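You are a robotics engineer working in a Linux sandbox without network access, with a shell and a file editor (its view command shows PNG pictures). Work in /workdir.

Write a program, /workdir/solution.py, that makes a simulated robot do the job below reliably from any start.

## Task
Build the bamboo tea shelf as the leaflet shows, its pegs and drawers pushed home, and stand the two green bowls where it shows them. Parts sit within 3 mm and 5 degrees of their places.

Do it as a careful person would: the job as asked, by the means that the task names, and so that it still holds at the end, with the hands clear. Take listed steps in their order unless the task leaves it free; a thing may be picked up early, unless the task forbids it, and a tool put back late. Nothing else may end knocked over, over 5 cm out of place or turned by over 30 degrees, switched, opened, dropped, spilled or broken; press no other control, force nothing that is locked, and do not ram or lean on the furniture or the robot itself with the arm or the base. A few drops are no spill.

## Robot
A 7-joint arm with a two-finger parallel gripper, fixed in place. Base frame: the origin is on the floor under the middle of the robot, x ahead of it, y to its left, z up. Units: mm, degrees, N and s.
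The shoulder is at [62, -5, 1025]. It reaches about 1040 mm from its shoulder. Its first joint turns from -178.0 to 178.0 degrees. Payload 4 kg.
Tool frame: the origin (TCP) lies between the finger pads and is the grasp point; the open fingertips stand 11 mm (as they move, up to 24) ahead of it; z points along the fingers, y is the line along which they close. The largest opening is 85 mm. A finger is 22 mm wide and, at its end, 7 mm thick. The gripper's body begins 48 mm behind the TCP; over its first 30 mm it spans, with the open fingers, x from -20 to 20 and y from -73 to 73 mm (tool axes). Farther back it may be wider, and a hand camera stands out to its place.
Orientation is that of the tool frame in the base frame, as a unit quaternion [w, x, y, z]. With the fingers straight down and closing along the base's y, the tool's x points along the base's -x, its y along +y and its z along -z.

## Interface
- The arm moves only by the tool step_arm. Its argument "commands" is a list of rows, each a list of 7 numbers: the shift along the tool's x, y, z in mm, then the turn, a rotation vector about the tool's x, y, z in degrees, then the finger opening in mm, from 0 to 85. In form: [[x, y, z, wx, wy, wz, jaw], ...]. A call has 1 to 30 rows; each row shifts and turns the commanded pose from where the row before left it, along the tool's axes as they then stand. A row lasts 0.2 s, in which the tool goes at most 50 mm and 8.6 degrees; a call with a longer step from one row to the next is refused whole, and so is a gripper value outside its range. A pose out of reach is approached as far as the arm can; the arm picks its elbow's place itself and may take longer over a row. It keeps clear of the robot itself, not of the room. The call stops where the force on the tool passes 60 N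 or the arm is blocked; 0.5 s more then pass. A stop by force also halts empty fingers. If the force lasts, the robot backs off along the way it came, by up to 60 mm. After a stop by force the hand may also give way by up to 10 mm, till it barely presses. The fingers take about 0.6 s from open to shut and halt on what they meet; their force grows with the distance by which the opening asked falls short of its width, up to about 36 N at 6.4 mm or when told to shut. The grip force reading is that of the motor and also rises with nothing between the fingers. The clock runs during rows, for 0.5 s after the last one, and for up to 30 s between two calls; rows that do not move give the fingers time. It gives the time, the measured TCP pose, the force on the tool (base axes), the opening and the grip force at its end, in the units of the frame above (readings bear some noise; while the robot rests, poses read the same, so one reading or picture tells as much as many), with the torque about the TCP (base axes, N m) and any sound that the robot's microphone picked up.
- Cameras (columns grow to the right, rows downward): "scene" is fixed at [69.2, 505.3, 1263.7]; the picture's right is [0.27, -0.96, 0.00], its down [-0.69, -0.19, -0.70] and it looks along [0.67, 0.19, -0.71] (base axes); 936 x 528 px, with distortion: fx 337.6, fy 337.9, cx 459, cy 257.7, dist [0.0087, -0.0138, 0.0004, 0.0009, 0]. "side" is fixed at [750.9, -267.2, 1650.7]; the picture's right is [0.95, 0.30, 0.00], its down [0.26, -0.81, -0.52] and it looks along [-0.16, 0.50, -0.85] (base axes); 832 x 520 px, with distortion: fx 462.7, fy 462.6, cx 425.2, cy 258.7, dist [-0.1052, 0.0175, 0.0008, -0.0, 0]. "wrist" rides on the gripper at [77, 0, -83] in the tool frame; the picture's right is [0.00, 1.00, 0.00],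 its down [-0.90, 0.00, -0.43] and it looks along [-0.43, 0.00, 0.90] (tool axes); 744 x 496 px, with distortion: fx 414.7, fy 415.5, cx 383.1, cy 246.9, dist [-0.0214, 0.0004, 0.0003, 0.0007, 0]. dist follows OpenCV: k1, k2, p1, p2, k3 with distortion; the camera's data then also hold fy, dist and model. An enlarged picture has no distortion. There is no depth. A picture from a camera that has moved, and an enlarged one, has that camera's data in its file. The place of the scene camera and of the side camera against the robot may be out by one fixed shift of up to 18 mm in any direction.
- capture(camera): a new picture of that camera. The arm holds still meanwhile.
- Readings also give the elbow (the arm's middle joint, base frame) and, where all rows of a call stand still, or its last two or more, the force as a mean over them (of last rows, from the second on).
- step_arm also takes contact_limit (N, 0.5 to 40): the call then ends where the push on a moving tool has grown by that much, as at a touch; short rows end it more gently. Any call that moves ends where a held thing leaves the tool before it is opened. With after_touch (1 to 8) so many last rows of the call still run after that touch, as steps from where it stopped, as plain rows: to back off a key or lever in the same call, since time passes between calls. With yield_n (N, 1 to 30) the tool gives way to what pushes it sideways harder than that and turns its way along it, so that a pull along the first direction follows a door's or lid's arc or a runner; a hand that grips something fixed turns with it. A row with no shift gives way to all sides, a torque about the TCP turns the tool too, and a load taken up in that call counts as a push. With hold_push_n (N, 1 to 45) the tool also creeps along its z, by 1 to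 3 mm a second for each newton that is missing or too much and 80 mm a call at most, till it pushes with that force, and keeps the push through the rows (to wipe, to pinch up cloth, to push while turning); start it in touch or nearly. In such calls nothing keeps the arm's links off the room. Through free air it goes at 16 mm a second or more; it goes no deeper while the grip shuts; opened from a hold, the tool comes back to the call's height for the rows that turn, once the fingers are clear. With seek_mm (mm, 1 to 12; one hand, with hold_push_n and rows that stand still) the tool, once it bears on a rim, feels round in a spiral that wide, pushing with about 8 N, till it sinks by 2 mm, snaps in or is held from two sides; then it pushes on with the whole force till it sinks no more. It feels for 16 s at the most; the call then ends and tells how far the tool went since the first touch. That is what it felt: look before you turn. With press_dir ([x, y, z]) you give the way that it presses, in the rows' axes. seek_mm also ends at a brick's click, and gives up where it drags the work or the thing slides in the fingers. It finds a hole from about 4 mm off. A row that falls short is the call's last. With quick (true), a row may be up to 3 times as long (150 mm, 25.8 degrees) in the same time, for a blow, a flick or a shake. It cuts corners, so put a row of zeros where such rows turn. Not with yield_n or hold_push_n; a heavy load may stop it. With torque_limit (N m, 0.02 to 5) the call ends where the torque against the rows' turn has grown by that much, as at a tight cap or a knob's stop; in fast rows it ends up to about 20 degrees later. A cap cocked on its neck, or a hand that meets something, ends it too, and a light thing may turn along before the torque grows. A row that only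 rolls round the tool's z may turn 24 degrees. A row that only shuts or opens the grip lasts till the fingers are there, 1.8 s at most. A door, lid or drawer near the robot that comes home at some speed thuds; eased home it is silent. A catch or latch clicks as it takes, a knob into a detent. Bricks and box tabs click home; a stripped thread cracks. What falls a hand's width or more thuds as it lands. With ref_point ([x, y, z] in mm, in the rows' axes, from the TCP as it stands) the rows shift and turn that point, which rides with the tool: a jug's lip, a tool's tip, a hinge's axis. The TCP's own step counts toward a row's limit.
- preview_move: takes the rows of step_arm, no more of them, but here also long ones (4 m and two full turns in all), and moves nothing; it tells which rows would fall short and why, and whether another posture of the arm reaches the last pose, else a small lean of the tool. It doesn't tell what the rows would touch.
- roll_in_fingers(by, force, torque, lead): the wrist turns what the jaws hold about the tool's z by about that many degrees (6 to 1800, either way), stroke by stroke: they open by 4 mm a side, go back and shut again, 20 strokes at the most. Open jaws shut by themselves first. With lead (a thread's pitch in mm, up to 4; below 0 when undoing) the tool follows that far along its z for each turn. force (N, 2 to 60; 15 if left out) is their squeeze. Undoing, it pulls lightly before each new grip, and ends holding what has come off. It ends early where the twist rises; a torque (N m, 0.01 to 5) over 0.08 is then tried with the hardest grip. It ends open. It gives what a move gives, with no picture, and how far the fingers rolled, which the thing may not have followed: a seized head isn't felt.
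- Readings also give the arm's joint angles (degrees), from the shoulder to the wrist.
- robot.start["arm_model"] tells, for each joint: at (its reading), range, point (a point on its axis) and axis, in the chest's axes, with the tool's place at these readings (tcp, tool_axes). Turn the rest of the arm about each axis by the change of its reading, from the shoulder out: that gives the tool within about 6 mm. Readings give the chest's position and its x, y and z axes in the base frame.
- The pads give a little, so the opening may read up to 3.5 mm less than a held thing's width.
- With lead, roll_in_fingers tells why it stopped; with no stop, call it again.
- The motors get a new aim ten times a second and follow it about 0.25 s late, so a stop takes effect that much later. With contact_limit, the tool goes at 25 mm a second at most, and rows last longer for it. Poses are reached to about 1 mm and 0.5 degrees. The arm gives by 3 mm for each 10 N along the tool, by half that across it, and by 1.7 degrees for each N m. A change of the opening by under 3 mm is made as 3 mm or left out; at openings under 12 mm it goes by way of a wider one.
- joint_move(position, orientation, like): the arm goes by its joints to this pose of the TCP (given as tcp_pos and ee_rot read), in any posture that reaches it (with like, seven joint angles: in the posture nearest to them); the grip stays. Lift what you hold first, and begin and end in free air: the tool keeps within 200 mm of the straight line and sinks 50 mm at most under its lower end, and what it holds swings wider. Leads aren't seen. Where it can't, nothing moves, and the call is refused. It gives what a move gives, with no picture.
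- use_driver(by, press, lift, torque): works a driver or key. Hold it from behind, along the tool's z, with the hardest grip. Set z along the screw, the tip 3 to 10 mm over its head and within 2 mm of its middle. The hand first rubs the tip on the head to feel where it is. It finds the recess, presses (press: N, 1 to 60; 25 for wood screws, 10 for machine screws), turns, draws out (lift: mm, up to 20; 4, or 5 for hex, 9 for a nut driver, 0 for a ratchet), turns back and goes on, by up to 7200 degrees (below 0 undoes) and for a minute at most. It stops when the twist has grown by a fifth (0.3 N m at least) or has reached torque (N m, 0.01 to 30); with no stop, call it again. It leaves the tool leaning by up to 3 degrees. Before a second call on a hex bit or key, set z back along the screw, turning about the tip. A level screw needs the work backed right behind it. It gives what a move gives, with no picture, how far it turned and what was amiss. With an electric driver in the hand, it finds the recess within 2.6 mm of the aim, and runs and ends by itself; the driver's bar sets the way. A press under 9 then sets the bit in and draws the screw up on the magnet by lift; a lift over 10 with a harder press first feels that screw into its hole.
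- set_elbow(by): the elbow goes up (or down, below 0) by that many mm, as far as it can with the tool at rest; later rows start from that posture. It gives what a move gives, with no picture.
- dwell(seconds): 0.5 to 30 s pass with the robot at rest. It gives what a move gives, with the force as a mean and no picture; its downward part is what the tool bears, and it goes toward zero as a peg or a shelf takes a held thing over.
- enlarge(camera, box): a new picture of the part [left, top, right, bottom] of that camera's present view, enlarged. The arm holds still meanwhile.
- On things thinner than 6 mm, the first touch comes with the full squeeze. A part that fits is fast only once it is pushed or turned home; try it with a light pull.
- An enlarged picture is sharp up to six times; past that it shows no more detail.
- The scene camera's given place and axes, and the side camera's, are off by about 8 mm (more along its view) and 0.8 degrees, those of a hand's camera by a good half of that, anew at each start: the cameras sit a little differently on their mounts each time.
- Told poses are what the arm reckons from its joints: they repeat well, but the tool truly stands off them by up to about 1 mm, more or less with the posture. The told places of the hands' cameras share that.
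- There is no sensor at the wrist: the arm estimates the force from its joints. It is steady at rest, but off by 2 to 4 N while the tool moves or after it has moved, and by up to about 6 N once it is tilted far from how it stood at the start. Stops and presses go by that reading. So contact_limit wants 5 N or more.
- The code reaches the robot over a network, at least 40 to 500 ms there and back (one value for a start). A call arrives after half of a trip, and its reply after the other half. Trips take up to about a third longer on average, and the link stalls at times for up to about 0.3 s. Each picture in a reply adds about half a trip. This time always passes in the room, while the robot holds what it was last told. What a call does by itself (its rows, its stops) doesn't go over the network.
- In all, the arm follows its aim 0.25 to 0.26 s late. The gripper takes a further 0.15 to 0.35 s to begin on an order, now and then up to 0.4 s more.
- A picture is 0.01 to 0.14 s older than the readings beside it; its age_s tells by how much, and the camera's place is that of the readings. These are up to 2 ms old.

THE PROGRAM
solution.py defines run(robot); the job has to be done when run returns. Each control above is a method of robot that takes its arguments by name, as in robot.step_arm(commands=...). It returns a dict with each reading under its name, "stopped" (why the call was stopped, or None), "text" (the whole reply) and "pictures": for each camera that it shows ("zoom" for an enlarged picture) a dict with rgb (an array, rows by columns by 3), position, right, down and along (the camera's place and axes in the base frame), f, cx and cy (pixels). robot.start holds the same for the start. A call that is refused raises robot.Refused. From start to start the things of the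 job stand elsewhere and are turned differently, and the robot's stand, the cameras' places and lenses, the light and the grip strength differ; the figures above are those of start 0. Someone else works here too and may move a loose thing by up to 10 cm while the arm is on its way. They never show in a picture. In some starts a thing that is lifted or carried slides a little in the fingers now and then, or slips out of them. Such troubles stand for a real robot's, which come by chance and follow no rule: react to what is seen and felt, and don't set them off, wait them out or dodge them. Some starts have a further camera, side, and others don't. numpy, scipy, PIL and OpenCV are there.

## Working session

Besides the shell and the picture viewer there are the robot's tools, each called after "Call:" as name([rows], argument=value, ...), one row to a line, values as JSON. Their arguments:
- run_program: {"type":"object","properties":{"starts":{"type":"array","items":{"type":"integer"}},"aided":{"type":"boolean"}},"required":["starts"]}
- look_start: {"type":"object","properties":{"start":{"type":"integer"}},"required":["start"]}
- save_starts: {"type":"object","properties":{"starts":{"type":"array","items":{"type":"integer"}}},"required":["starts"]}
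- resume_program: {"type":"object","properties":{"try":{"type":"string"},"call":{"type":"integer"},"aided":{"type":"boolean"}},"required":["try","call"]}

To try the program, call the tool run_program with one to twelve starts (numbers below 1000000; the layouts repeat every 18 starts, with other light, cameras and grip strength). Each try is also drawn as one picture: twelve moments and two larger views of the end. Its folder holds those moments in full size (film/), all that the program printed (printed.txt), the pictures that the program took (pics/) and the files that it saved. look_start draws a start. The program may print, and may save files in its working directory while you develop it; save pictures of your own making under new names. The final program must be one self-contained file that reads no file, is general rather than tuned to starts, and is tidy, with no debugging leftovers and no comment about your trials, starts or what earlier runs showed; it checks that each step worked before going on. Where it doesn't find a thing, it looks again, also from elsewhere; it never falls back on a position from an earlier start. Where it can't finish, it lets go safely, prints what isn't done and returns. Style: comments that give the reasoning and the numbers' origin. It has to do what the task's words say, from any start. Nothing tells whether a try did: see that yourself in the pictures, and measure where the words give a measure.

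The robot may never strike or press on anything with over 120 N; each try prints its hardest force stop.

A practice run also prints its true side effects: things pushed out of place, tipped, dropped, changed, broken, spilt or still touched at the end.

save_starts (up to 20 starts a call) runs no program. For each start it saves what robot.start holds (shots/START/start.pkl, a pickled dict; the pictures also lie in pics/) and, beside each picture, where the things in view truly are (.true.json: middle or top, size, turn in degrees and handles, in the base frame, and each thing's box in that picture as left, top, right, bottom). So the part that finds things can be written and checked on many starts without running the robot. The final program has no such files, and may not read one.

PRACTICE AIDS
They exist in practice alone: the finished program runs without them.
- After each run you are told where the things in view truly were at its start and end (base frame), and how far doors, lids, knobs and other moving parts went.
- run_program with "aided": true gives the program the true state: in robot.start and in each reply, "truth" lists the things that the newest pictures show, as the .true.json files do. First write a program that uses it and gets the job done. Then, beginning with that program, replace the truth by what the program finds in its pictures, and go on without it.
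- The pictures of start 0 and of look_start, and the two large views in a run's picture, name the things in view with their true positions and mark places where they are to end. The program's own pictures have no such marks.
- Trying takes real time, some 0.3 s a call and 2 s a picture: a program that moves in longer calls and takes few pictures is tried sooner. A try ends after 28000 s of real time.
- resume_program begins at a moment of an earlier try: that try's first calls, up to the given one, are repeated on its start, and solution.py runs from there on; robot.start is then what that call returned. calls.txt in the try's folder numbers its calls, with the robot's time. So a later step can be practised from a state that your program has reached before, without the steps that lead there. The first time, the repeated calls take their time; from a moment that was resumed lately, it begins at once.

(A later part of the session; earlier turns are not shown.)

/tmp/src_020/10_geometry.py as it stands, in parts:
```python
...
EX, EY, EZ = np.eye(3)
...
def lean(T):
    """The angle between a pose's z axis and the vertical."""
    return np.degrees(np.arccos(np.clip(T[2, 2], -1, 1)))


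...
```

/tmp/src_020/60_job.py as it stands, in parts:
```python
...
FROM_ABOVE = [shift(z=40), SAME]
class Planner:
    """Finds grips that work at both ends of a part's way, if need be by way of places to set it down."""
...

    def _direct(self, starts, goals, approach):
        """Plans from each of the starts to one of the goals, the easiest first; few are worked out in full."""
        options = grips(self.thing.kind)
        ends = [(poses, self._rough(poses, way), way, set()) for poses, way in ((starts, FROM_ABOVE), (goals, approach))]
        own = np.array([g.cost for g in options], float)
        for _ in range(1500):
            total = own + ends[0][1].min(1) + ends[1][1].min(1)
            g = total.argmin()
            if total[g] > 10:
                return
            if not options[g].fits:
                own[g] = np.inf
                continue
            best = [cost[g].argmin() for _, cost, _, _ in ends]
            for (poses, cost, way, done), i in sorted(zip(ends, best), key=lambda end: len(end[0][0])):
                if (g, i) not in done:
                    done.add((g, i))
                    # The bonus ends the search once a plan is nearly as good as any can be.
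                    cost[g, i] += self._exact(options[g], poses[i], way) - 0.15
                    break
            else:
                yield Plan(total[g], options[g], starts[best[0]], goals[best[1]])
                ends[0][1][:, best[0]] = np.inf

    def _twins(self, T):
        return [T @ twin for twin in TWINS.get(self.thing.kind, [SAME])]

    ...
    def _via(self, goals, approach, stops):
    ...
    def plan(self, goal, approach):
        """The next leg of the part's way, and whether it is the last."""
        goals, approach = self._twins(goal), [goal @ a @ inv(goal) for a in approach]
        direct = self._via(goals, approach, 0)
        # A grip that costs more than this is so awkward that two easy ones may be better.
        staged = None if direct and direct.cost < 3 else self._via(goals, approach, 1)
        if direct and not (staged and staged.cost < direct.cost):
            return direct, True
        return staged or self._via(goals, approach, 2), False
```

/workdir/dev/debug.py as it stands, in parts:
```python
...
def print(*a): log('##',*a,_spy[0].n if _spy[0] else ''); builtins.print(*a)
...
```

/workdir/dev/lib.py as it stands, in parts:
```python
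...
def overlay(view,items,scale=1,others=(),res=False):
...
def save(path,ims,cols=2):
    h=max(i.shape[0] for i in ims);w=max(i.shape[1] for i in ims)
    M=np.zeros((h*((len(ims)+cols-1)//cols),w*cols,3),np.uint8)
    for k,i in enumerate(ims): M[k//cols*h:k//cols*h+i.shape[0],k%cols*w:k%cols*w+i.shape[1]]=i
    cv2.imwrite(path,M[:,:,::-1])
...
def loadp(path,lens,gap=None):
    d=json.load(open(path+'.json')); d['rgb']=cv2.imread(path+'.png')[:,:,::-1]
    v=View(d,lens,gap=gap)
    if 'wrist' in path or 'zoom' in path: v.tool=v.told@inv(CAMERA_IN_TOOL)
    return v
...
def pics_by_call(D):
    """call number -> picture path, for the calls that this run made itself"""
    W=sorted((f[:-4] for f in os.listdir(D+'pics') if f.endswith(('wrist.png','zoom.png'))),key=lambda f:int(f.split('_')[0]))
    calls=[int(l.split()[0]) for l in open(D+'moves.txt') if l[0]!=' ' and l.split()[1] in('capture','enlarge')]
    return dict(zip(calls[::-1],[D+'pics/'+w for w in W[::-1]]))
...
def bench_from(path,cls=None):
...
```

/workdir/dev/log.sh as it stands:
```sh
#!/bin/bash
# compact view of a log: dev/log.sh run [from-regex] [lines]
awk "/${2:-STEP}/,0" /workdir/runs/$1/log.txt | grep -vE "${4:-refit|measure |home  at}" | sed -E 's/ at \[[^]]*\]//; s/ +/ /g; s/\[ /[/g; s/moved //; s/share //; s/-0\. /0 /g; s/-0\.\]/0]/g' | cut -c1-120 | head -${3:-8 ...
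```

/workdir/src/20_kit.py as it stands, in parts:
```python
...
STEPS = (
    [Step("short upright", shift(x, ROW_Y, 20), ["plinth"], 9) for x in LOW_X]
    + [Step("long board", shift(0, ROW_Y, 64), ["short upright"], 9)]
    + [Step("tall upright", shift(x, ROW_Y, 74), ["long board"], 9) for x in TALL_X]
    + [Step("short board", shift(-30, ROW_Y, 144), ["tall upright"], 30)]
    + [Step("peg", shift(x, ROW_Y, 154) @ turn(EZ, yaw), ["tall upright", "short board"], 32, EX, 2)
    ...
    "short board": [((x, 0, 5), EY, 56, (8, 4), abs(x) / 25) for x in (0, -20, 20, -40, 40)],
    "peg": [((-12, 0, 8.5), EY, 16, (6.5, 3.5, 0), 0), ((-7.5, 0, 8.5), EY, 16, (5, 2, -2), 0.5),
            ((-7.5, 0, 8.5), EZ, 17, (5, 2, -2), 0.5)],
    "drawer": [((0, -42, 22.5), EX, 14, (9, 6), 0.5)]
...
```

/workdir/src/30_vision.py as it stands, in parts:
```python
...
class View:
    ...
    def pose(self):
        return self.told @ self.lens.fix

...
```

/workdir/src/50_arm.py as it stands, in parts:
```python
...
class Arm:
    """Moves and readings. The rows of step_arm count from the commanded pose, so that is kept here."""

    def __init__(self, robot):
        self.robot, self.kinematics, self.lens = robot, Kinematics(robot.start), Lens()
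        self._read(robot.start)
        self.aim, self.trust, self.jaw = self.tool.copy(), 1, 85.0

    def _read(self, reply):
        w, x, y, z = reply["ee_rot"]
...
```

```bash
cd /workdir; dev/log.sh 021_start7 'STEP 7' 75 'STOP touch|fit[0-9]+ (fitted|way_left|frame)' | cut -c1-130; echo; dev/log.sh 021_start8 'STEP 8' 22 'STOP touch|fit[0-9]+ ' | cut -c1-130; grep -h LYING runs/021*/log.txt
```

```text
STEP 7 peg 275 t 270
 PICK peg [345. 121. 748.] cost 0.3 grip [-12. 0. 26.] 16 [1. 0 0.] lean 0 0 275
 PICK peg [368. -106. 740.] cost 0.5 grip [-12. 0. 26.] 16 [1. 0 0.] lean 2 0 283
 fit141 fit_held [0.5 0 0 0. 0 0 ] 1.00 n 73 pic 296
 fit142 fit_held [0. -0.1 -0.2 -0.3 -2.6 0 ] 0.94 n 71 pic 302
 fit144 fit_held [0. 0 0.4 -0.1 0.8 0. ] 1.00 n 77 pic 308
 LYING [-0.87 -0.92]
 fit145 fit_held [0. 0. -0.4 -0.4 -1.3 0 ] 0.94 n 76 pic 313
 fit146 fit_held [0. 0. 0. -0.2 -0.2 -0.1] 0.97 n 74 pic 316
 fit148 home [-0.1 0 -0.1 0. -0.1 0. ] 0.91 n 310 pic 315
 fit149 fit_held [0. 0. 0.6 -0.1 1.4 0. ] 0.72 n 50 pic 320
 fit150 fit_held [-0.2 -0.1 1.9 -0.1 3.7 0. ] 0.70 n 55 pic 320
 fit151 fit_held [1.1 0.3 1.5 0.2 -18.4 -0.1] 0.61 n 71 pic 320
 SWAY 8 320
 fit155 home [0 0.1 -0.2 0 0 0 ] 0.87 n 104 pic 319
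 way_left [-25.2 0.1 -0.6 0 -1.5 -0.2] F [1.7 -0.3 2. ]
 fit156 fit_held [0. 0 0.2 -0.1 0.9 0. ] 0.54 n 68 pic 323
 fit157 fit_held [0 0 0.5 0 1.6 0.1] 0.48 n 67 pic 323
 fit158 fit_held [3.1 0. 3.9 0 7.7 0. ] 0.19 n 26 pic 323
 SWAY 0 323
 fit161 home [0.2 0. 2.2 0. 0. 0.1] 0.62 n 118 pic 322
 way_left [-2.2 0.2 2. 0.1 -0.6 0.1] F [-0.2 3.3 2.8]
 MEASURE peg [-28.2 0.4 -0.7 0.9 -4.9 0. ]
 MEASURE peg None
## Trouble: the peg is not at its place. 357
INSPECT 358
 MEASURE short board [0. 0.2 -0.1 0.5 -0.1 -0.1]
 MEASURE peg None
 SEARCH 380 [('peg', (array([508., -66., 739.]), 178))]
 after inspect: done [0, 1, 2, 3, 4, 5, 6] lost []
STEP 7 peg 380 t 356
 PICK peg [345. 121. 746.] cost 0.5 grip [-12. 0. 29.] 16 [1. 0 0.] lean 1 0 380
 fit203 fit_held [0.9 0.2 0 0 0. -0.5] 0.97 n 110 pic 393
 fit204 fit_held [0. 0 -1. 0 -3.1 -0.1] 0.96 n 115 pic 399
 fit206 fit_held [0. 0. -0.1 0 -0.3 -0.1] 0.95 n 114 pic 405
 LYING [0.44 0.21]
 fit207 fit_held [0. 0 0. -0.1 0.1 0.1] 0.93 n 114 pic 410
 fit208 fit_held [0. 0. 0 -0.1 0.1 0 ] 0.98 n 114 pic 413
 fit210 home [0 0.1 -0.1 0. 0 0 ] 0.92 n 304 pic 412
 fit211 fit_held [0 0.1 0.3 0. 0.5 -0.2] 0.81 n 89 pic 417
 fit212 fit_held [0 0.1 1. 0 2.5 -0.1] 0.80 n 89 pic 417
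 fit213 fit_held [1.6 0 6.2 0.2 10. -0.2] 0.42 n 93 pic 417
 SWAY 6 417
 fit216 home [0. 0 -0.1 0. 0 -0.1] 0.83 n 108 pic 416
 way_left [-23.7 0.4 -1. 0.1 -0.9 0.3] F [-0.8 0.9 -0.2]
 fit217 fit_held [0. 0. 0.4 0 1.3 0 ] 0.63 n 78 pic 420
 fit218 fit_held [0 0. 1.1 0 3.4 0.1] 0.61 n 77 pic 420
 fit219 fit_held [0 0. 1.1 -0.1 3.3 0.1] 0.64 n 78 pic 420
 SWAY -10 420
 fit222 home [0 0. 0.2 0. 0 0. ] 0.73 n 83 pic 419
 way_left [11.2 0.5 -0.8 0.2 -1.3 0.3] F [-0.5 3.1 1.1]
 SWAY 0 430
 MEASURE peg [-16.2 0.8 -0.1 0.5 -0.4 -1.1]
 MEASURE peg [0.5 0.5 -0.2 0.1 0. 0. ]
STEP 8 peg 451 t 505
## Trouble: no peg can be taken. 451
INSPECT 452
 MEASURE peg [0.3 0.7 -0.2 0.8 -0.6 -0.3]
 after inspect: done [0, 1, 2, 3, 4, 5, 6, 7] lost []
STEP 8 peg 462 t 574
## Trouble: no peg can be taken. 462
INSPECT 463
 MEASURE peg [0.4 0.6 -0.1 0.6 -0.7 -0.3]
 after inspect: done [0, 1, 2, 3, 4, 5, 6, 7] lost []
STEP 8 peg 473 t 638
## Trouble: no peg can be taken. 473
INSPECT 474
 MEASURE peg [0.3 0.6 -0.1 0.3 -0.5 -0.4]
 after inspect: done [0, 1, 2, 3, 4, 5, 6, 7] lost []
STEP 8 peg 484 t 693
## Trouble: no peg can be taken. 484
INSPECT 485
 MEASURE peg [0.4 0.7 0 0.9 -0.5 -0.3]
 after inspect: done [0, 1, 2, 3, 4, 5, 6, 7] lost []
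STEP 8 peg 495 t 749

STEP 8 peg 334 t 305
 PICK peg [210. 477. 747.] cost 0.5 grip [-12. 0. 26.] 16 [1. 0 0.] lean 0 0 334
## Trouble: the fingers did not close on the peg. 346
INSPECT 348
 MEASURE peg [0.1 0 0.1 0.9 -1.4 -0.5]
 after inspect: done [0, 1, 2, 3, 4, 5, 6, 7] lost []
STEP 8 peg 358 t 320
 PICK peg [211. 477. 747.] cost 1.6 grip [-20. 0. 31.] 16 [0.9 0 0.3] lean 21 20 358
## Trouble: the peg, or something next to it, is not where it was. 365
INSPECT 366
 MEASURE peg [-0.1 0.1 -0.2 1.1 -1.5 -0.5]
 SEARCH 388 [('peg', (array([199., 564., 747.]), 1))]
 after inspect: done [0, 1, 2, 3, 4, 5, 6, 7] lost []
STEP 8 peg 388 t 342
 PICK peg [199. 564. 747.] cost 3.1 grip [-8. 0. 35.] 16 [-1. 0. 0] lean 1 0 388
## Trouble: no peg can be taken. 396
INSPECT 397
 MEASURE peg [-0.2 0. -0.3 0.5 -1.2 -0.4]
 after inspect: done [0, 1, 2, 3, 4, 5, 6, 7] lost []
STEP 8 peg 406 t 466
## Trouble: no peg can be taken. 406
INSPECT 407
   LYING [0.26 0.25]
   LYING [-0.6  -0.33]
   LYING [-0.84 -1.01]
   LYING None
   LYING [-0.87 -0.92]
   LYING [0.44 0.21]
   LYING [ 0.04 -0.12]
```

```bash
cd /workdir; awk '$1>=305 && $1<=326 && $2=="step_arm" {p=1; print; next} $1=="off" && p {print} {p=0}' runs/021_start7/moves.txt | sed -E 's/ q=.*F=/ F=/; s/ gf=.*\]//; s/step_arm //' | cut -c1-150;  python3 - <<'EOF'
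exec(open('/workdir/dev/lib.py').read())
P=pics_by_call('/workdir/runs/021_start7/')
cs=[307,315,319,322,320,323]+[c for c in sorted(P) if 326<c<358][:6]; print(cs)
save('/tmp/m.png',[cv2.resize(cv2.imread(P[c]+'.png')[:,:,::-1],(496,330)) for c in cs],3)
EOF
```

```text
305 rows=3 {} t=488.7 p=[521.2, -184.8, 926.2] F=[-0.1, -0.6, 1.6] M=[-0.14, -0.15, -0.36] gap=16.0 
   off [ 0.3 -0.1  0.1] [0.  0.2 0. ] True
306 rows=11 {'contact_limit': 6} t=491.6 p=[521.4, -184.0, 911.2] F=[-2.4, 1.0, 5.8] M=[-0.34, -0.53, -0.24] gap=16.0 
   off [0.5 0.7 3.1] [-0.1 -0.   0. ] True
309 rows=5 {} t=494.2 p=[520.6, -183.9, 943.3] F=[0.6, -1.6, 0.4] M=[0.04, -0.19, -0.26] gap=16.0 
   off [-0.3  0.8  0.2] [-0.1  0.1  0. ] True
311 rows=4 {} t=496.3 p=[521.1, -96.7, 942.9] F=[-0.6, -1.6, -0.3] M=[0.17, -0.33, -0.17] gap=16.0 
   off [ 0.   0.2 -0.1] [-0.1  0.1  0. ] True
314 rows=7 {'contact_limit': 7} t=499.3 p=[521.1, -96.5, 914.5] F=[-0.7, 0.3, 1.5] M=[-0.13, -0.16, -0.19] gap=16.0 
   off [ 0.1  0.1 -0. ] [0.3 0.  0.1] True
317 rows=3 {'contact_limit': 6} t=501.7 p=[520.8, -96.6, 911.1] F=[0.0, 0.2, 1.5] M=[-0.04, -0.18, -0.19] gap=16.0 
   off [-0.1  0.4  0.3] [-0.1 -0.  -0.2] True
318 rows=15 {'contact_limit': 8} t=505.5 p=[520.7, -116.9, 911.3] F=[1.7, -0.3, 2.0] M=[0.05, 0.31, -0.27] gap=16.0 
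   off [-0.1  1.1  0.1] [-0.1 -0.  -0.2] True
321 rows=11 {'contact_limit': 8} t=510.5 p=[520.4, -132.1, 913.3] F=[-0.2, 3.3, 2.8] M=[-0.28, -0.05, -0.27] gap=16.0 STOP
   off [-0.4  0.1  1.5] [ 0.8 -0.2  0.3] False
324 rows=1 {} t=514.0 p=[521.0, -133.1, 913.3] F=[-0.8, 0.1, 1.4] M=[-0.2, -0.12, -0.31] gap=33.2 
325 rows=4 {} t=515.6 p=[520.4, -132.2, 938.2] F=[-0.8, -0.2, -0.6] M=[-0.17, -0.07, -0.34] gap=33.2 
   off [ 0.  -1.3  1.4] [ 0.8 -0.2  0.2] True
326 rows=3 {} t=517.0 p=[519.2, -129.4, 993.4] F=[-0.9, -1.4, 0.9] M=[0.11, -0.15, -0.19] gap=33.2 
   off [-0.2 -1.1  1.5] [ 0.7 -0.2  0.3] True
[307, 315, 319, 322, 320, 323, 329, 333, 353, 357]
```

View /tmp/m.png

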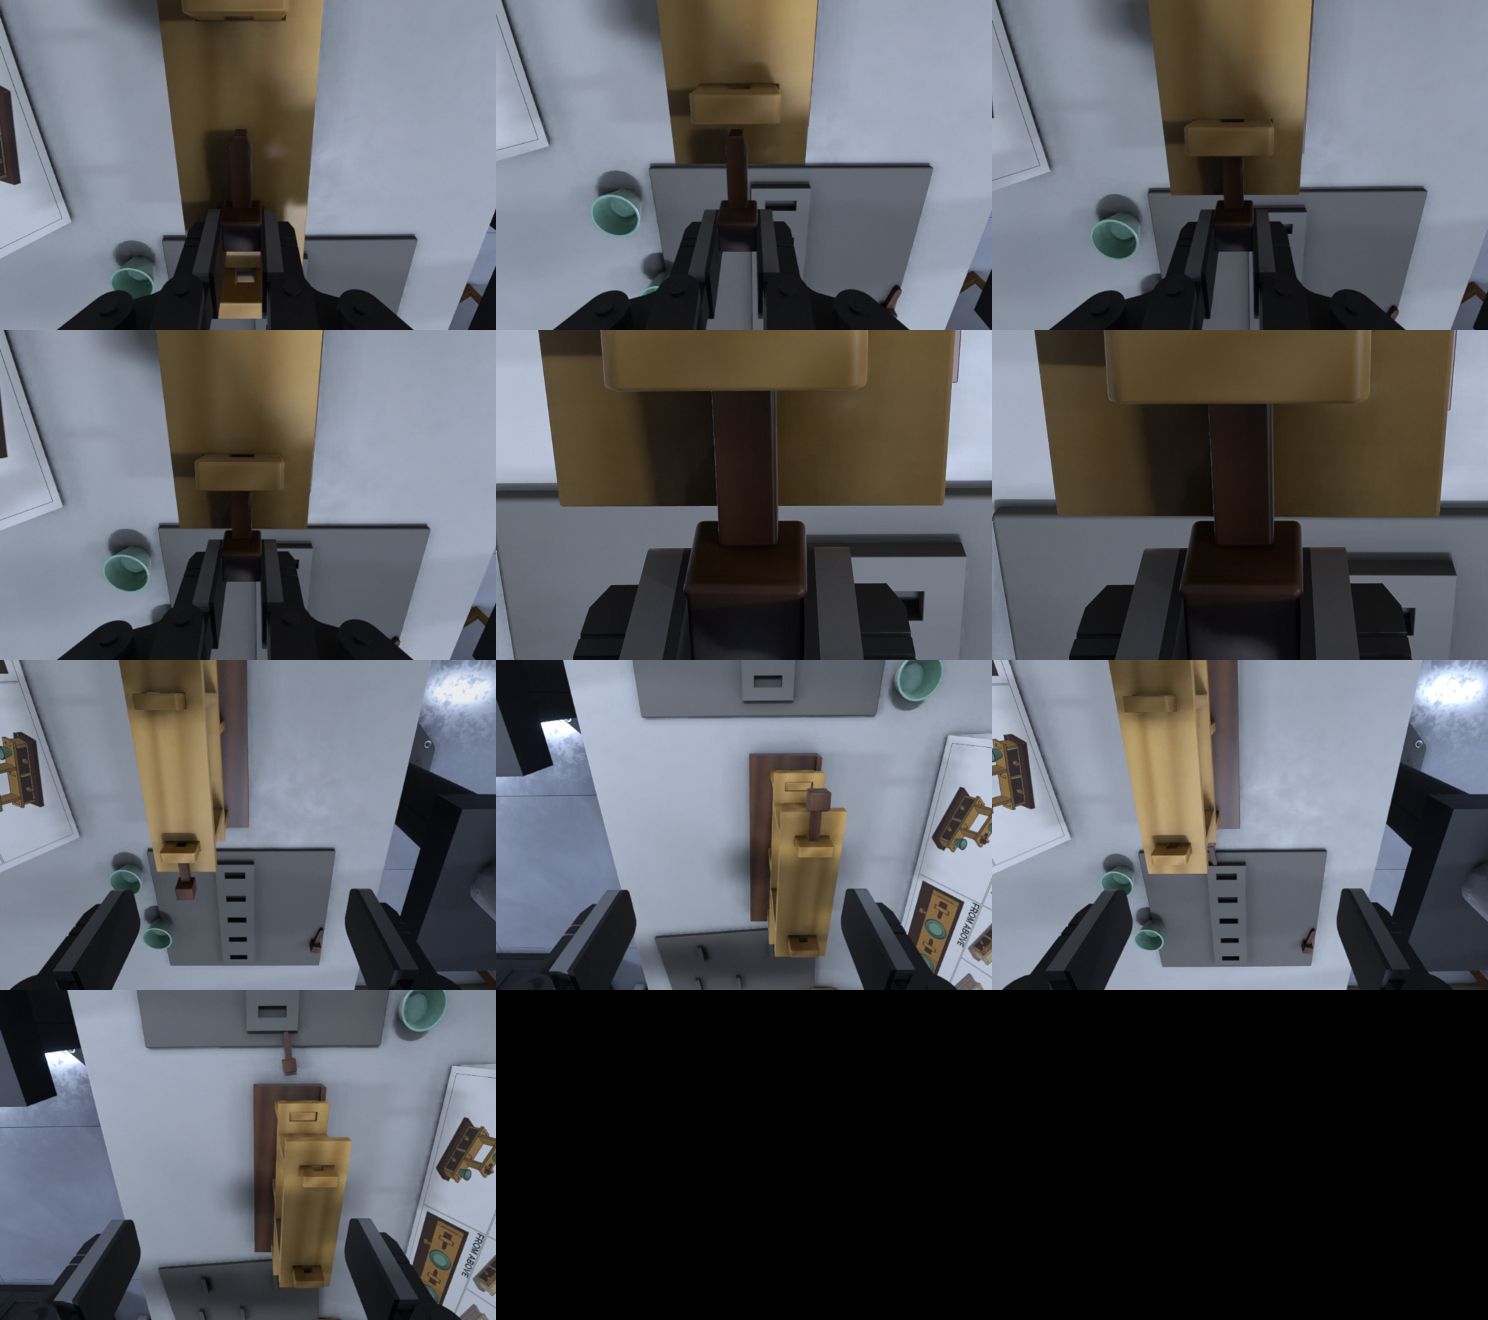

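```bash
cd /workdir; ls runs/021_start7/*.pkl runs/021_start8/*.pkl | xargs -n1 basename | tr '\n' ' '; awk '$1>=334 && $1<=350 && $2=="step_arm"' runs/021_start7/moves.txt | sed -E 's/ q=.*F=/ F=/; s/ gf=.*\]//; s/step_arm //; s/ M=.*gap/ gap/' | cut -c1-120; grep -B12 'LYING None' runs/021_start3/log.txt | grep -E 'PICK|LYING|fit_held' | sed -E 's/ +/ /g' | cut -c1-140; python3 - <<'EOF'
exec(open('/workdir/dev/lib.py').read())
ims=[]
for r,lo,hi,st in (('021_start7',368,381,'state_i452'),('021_start8',385,397,'state_i397')):
    P=pics_by_call(f'/workdir/runs/{r}/'); B=bench_from(f'/workdir/runs/{r}/{st}.pkl')
    cs=[c for c in sorted(P) if lo<=c<=hi and 'wrist' in P[c]][-2:]
    for c in cs:
        v=loadp(P[c],B.arm.lens,85); ims.append(overlay(v,[(t.shape,t.pose) for t in B.things if t.kind in('peg','rack')]))
save('/tmp/m.png',ims,2)
EOF
```

```text
state0.pkl state1.pkl state2.pkl state3.pkl state4.pkl state5.pkl state6.pkl state7.pkl state8.pkl state_i358.pkl state_i452.pkl state_i463.pkl state_i474.pkl state_i485.pkl state_i496.pkl state_i507.pkl state_i518.pkl state_i529.pkl state_i540.pkl truths.pkl state0.pkl state1.pkl state2.pkl state3.pkl state4.pkl state5.pkl state6.pkl state7.pkl state8.pkl state_i348.pkl state_i366.pkl state_i397.pkl state_i407.pkl state_i418.pkl state_i429.pkl state_i440.pkl state_i451.pkl state_i462.pkl truths.pkl 335 rows=16 {} t=536.0 p=[520.8, -146.6, 946.8] F=[-0.7, 1.6, 0.2] gap=85.3 
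336 rows=14 {'contact_limit': 6} t=539.6 p=[521.3, -146.1, 906.7] F=[0.6, 0.8, 1.7] gap=85.3 
337 rows=2 {} t=541.3 p=[521.3, -146.0, 908.5] F=[-2.4, 0.7, 1.9] gap=80.8 
338 rows=2 {} t=542.5 p=[521.2, -145.7, 911.5] F=[-0.7, 2.1, 2.5] gap=75.2 
339 rows=2 {} t=543.6 p=[521.0, -145.4, 913.0] F=[-0.7, 0.1, 2.7] gap=69.5 
340 rows=2 {} t=545.4 p=[520.5, -145.8, 914.6] F=[0.4, 0.7, 4.2] gap=64.5 
341 rows=2 {} t=547.0 p=[520.7, -144.9, 915.9] F=[-0.4, 2.3, 4.4] gap=58.4 
342 rows=2 {} t=548.7 p=[520.9, -145.2, 917.8] F=[0.9, 2.6, 5.9] gap=53.1 
343 rows=2 {} t=549.9 p=[521.5, -145.4, 918.6] F=[-0.6, 2.2, 5.0] gap=48.3 
344 rows=2 {} t=551.5 p=[521.2, -145.5, 920.0] F=[-0.9, 3.4, 5.6] gap=42.8 
345 rows=2 {} t=553.1 p=[521.6, -145.7, 921.1] F=[-1.0, 1.9, 7.2] gap=37.6 
346 rows=2 {} t=554.5 p=[520.9, -145.6, 919.0] F=[-2.2, 0.1, 1.4] gap=30.4 
347 rows=2 {} t=556.0 p=[520.9, -145.6, 918.9] F=[-2.2, 0.1, 1.4] gap=25.6 
348 rows=1 {} t=557.6 p=[520.8, -145.9, 919.1] F=[-2.2, -0.2, 1.4] gap=10.5 
349 rows=1 {} t=559.0 p=[520.8, -145.9, 919.1] F=[-2.1, 0.2, 1.4] gap=37.2 
350 rows=5 {} t=560.8 p=[521.0, -146.3, 964.4] F=[-1.6, -0.4, 1.1] gap=37.2 
 PICK peg [289. 360. 747.] cost 1.5 grip [-12. 0. 26.] 16 [ 1. -0. 0.] lean 1 0 400
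 fit207 fit_held at [299.2 379.1 747.7] moved [ 0.3 -0.2 -0. 0.1 -0. 0.2] share 1.00 n 80 pic 415
 fit208 fit_held at [559.2 240.4 970. ] moved [ 0. 0.1 -0.9 -0. -0.9 0.1] share 1.00 n 84 pic 422
 LYING None
```

View /tmp/m.png

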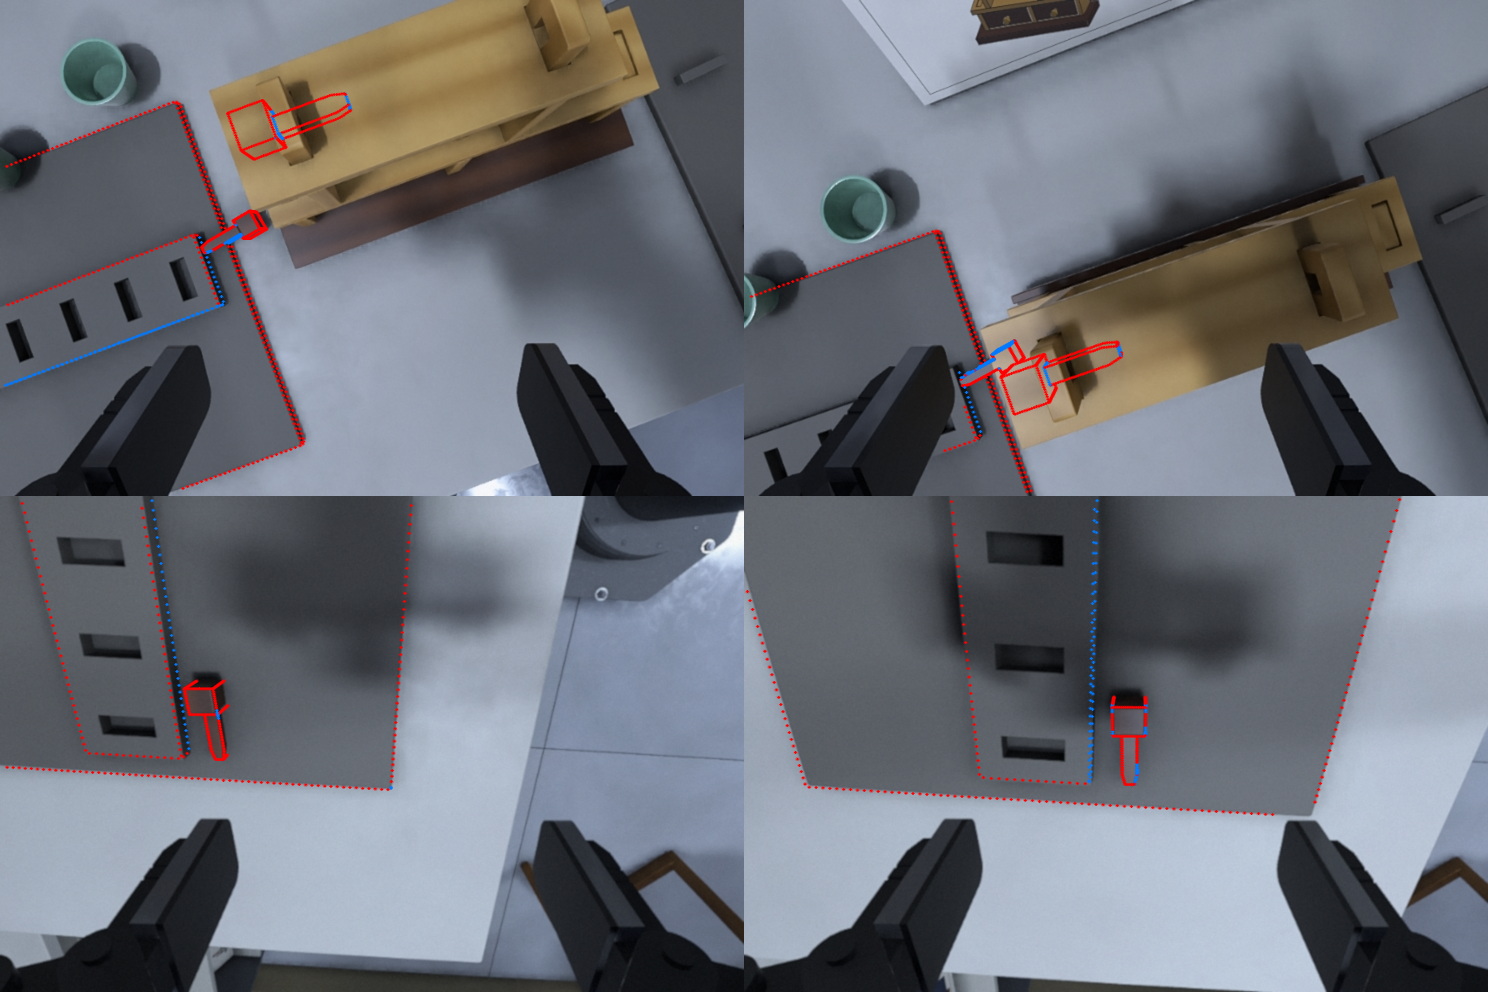

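```bash
cd /workdir; python3 - <<'EOF'
def sub(path, old, new):
    s=open(path).read()
    assert s.count(old)==1, (path, old, s.count(old))
    open(path,'w').write(s.replace(old,new))
K='src/20_kit.py'
sub(K,'''    "peg": [((-12, 0, 8.5), EY, 16, (6.5, 3.5, 0), 0), ((-7.5, 0, 8.5), EY, 16, (5, 2, -2), 0.5),
            ((-7.5, 0, 8.5), EZ, 17, (5, 2, -2), 0.5)],''','''    "peg": [((-12, 0, 8.5), EY, 16, (4.5, 2, -1), 0), ((-7.5, 0, 8.5), EY, 16, (4.5, 1, -2, -4), 0.5),
            ((-7.5, 0, 8.5), EZ, 17, (5, 1, -3), 0.5), ((-7.5, 0, 8.5), EX, 15, (-2,), 3),
            ((14, 0, 4), EY, 8, (2, 0), 3), ((14, 0, 4), EZ, 8, (2, 0), 3)],''')
J='src/60_job.py'
sub(J,'''    def _direct(self, starts, goals, approach):''','''    def _direct(self, starts, goals, approach, most=10):''')
sub(J,'''            if total[g] > 10:''','''            if total[g] > most:''')
sub(J,'''        return staged or self._via(goals, approach, 2), False''','''        return staged or self._via(goals, approach, 2) or self._into_the_open(), False

    def _into_the_open(self):
        """Any grip at all that gets a hemmed-in part to a free spot, lying as it does."""
        stages = self.stages(pose(self.thing.pose[:3, :3]))
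        return next(self._direct(self._twins(self.thing.pose), stages, FROM_ABOVE, 20), None) if stages else None''')
EOF
cat > dev/t_plan2.py <<'EOF'
exec(open('/workdir/dev/lib.py').read())
import time
def chain(B,t,step,n=5):
    out=[]
    for _ in range(n):
        t0=time.time(); p,last=Planner(B,t).plan(B.plinth.pose@step.place,step.approach)
        if not p: out.append(f'NONE {time.time()-t0:.0f}s'); return out,False
        out.append(f'c{p.cost:.1f} w{p.grip.width} {np.round(p.grip.tool[:3,3])} lean {180-lean(p.start@p.grip.tool):.0f}/{180-lean(p.goal@p.grip.tool):.0f} {time.time()-t0:.0f}s')
        if last: return out,True
        t.pose=p.goal
    return out,False
if __name__=='__main__':
  for r,st in (('021_start7','state_i452'),('021_start8','state_i397')):
    B=bench_from(f'/workdir/runs/{r}/{st}.pkl'); t=[t for t in B.things if t.kind=='peg' and t.place is None][0]
    print(r,*chain(B,t,STEPS[8])[0],sep='\n  ')
EOF
python3 dev/t_plan2.py
```

```text
021_start7
  c13.1 w16 [ 14.   0. -10.] lean 52/40 18s
  c5.7 w16 [11.  0. 30.] lean 50/40 2s
  c-0.1 w16 [-12.   0.  28.] lean 0/0 0s
021_start8
  c3.0 w16 [-8.  0. 37.] lean 0/0 3s
  c-0.1 w16 [-12.   0.  28.] lean 0/0 0s
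```

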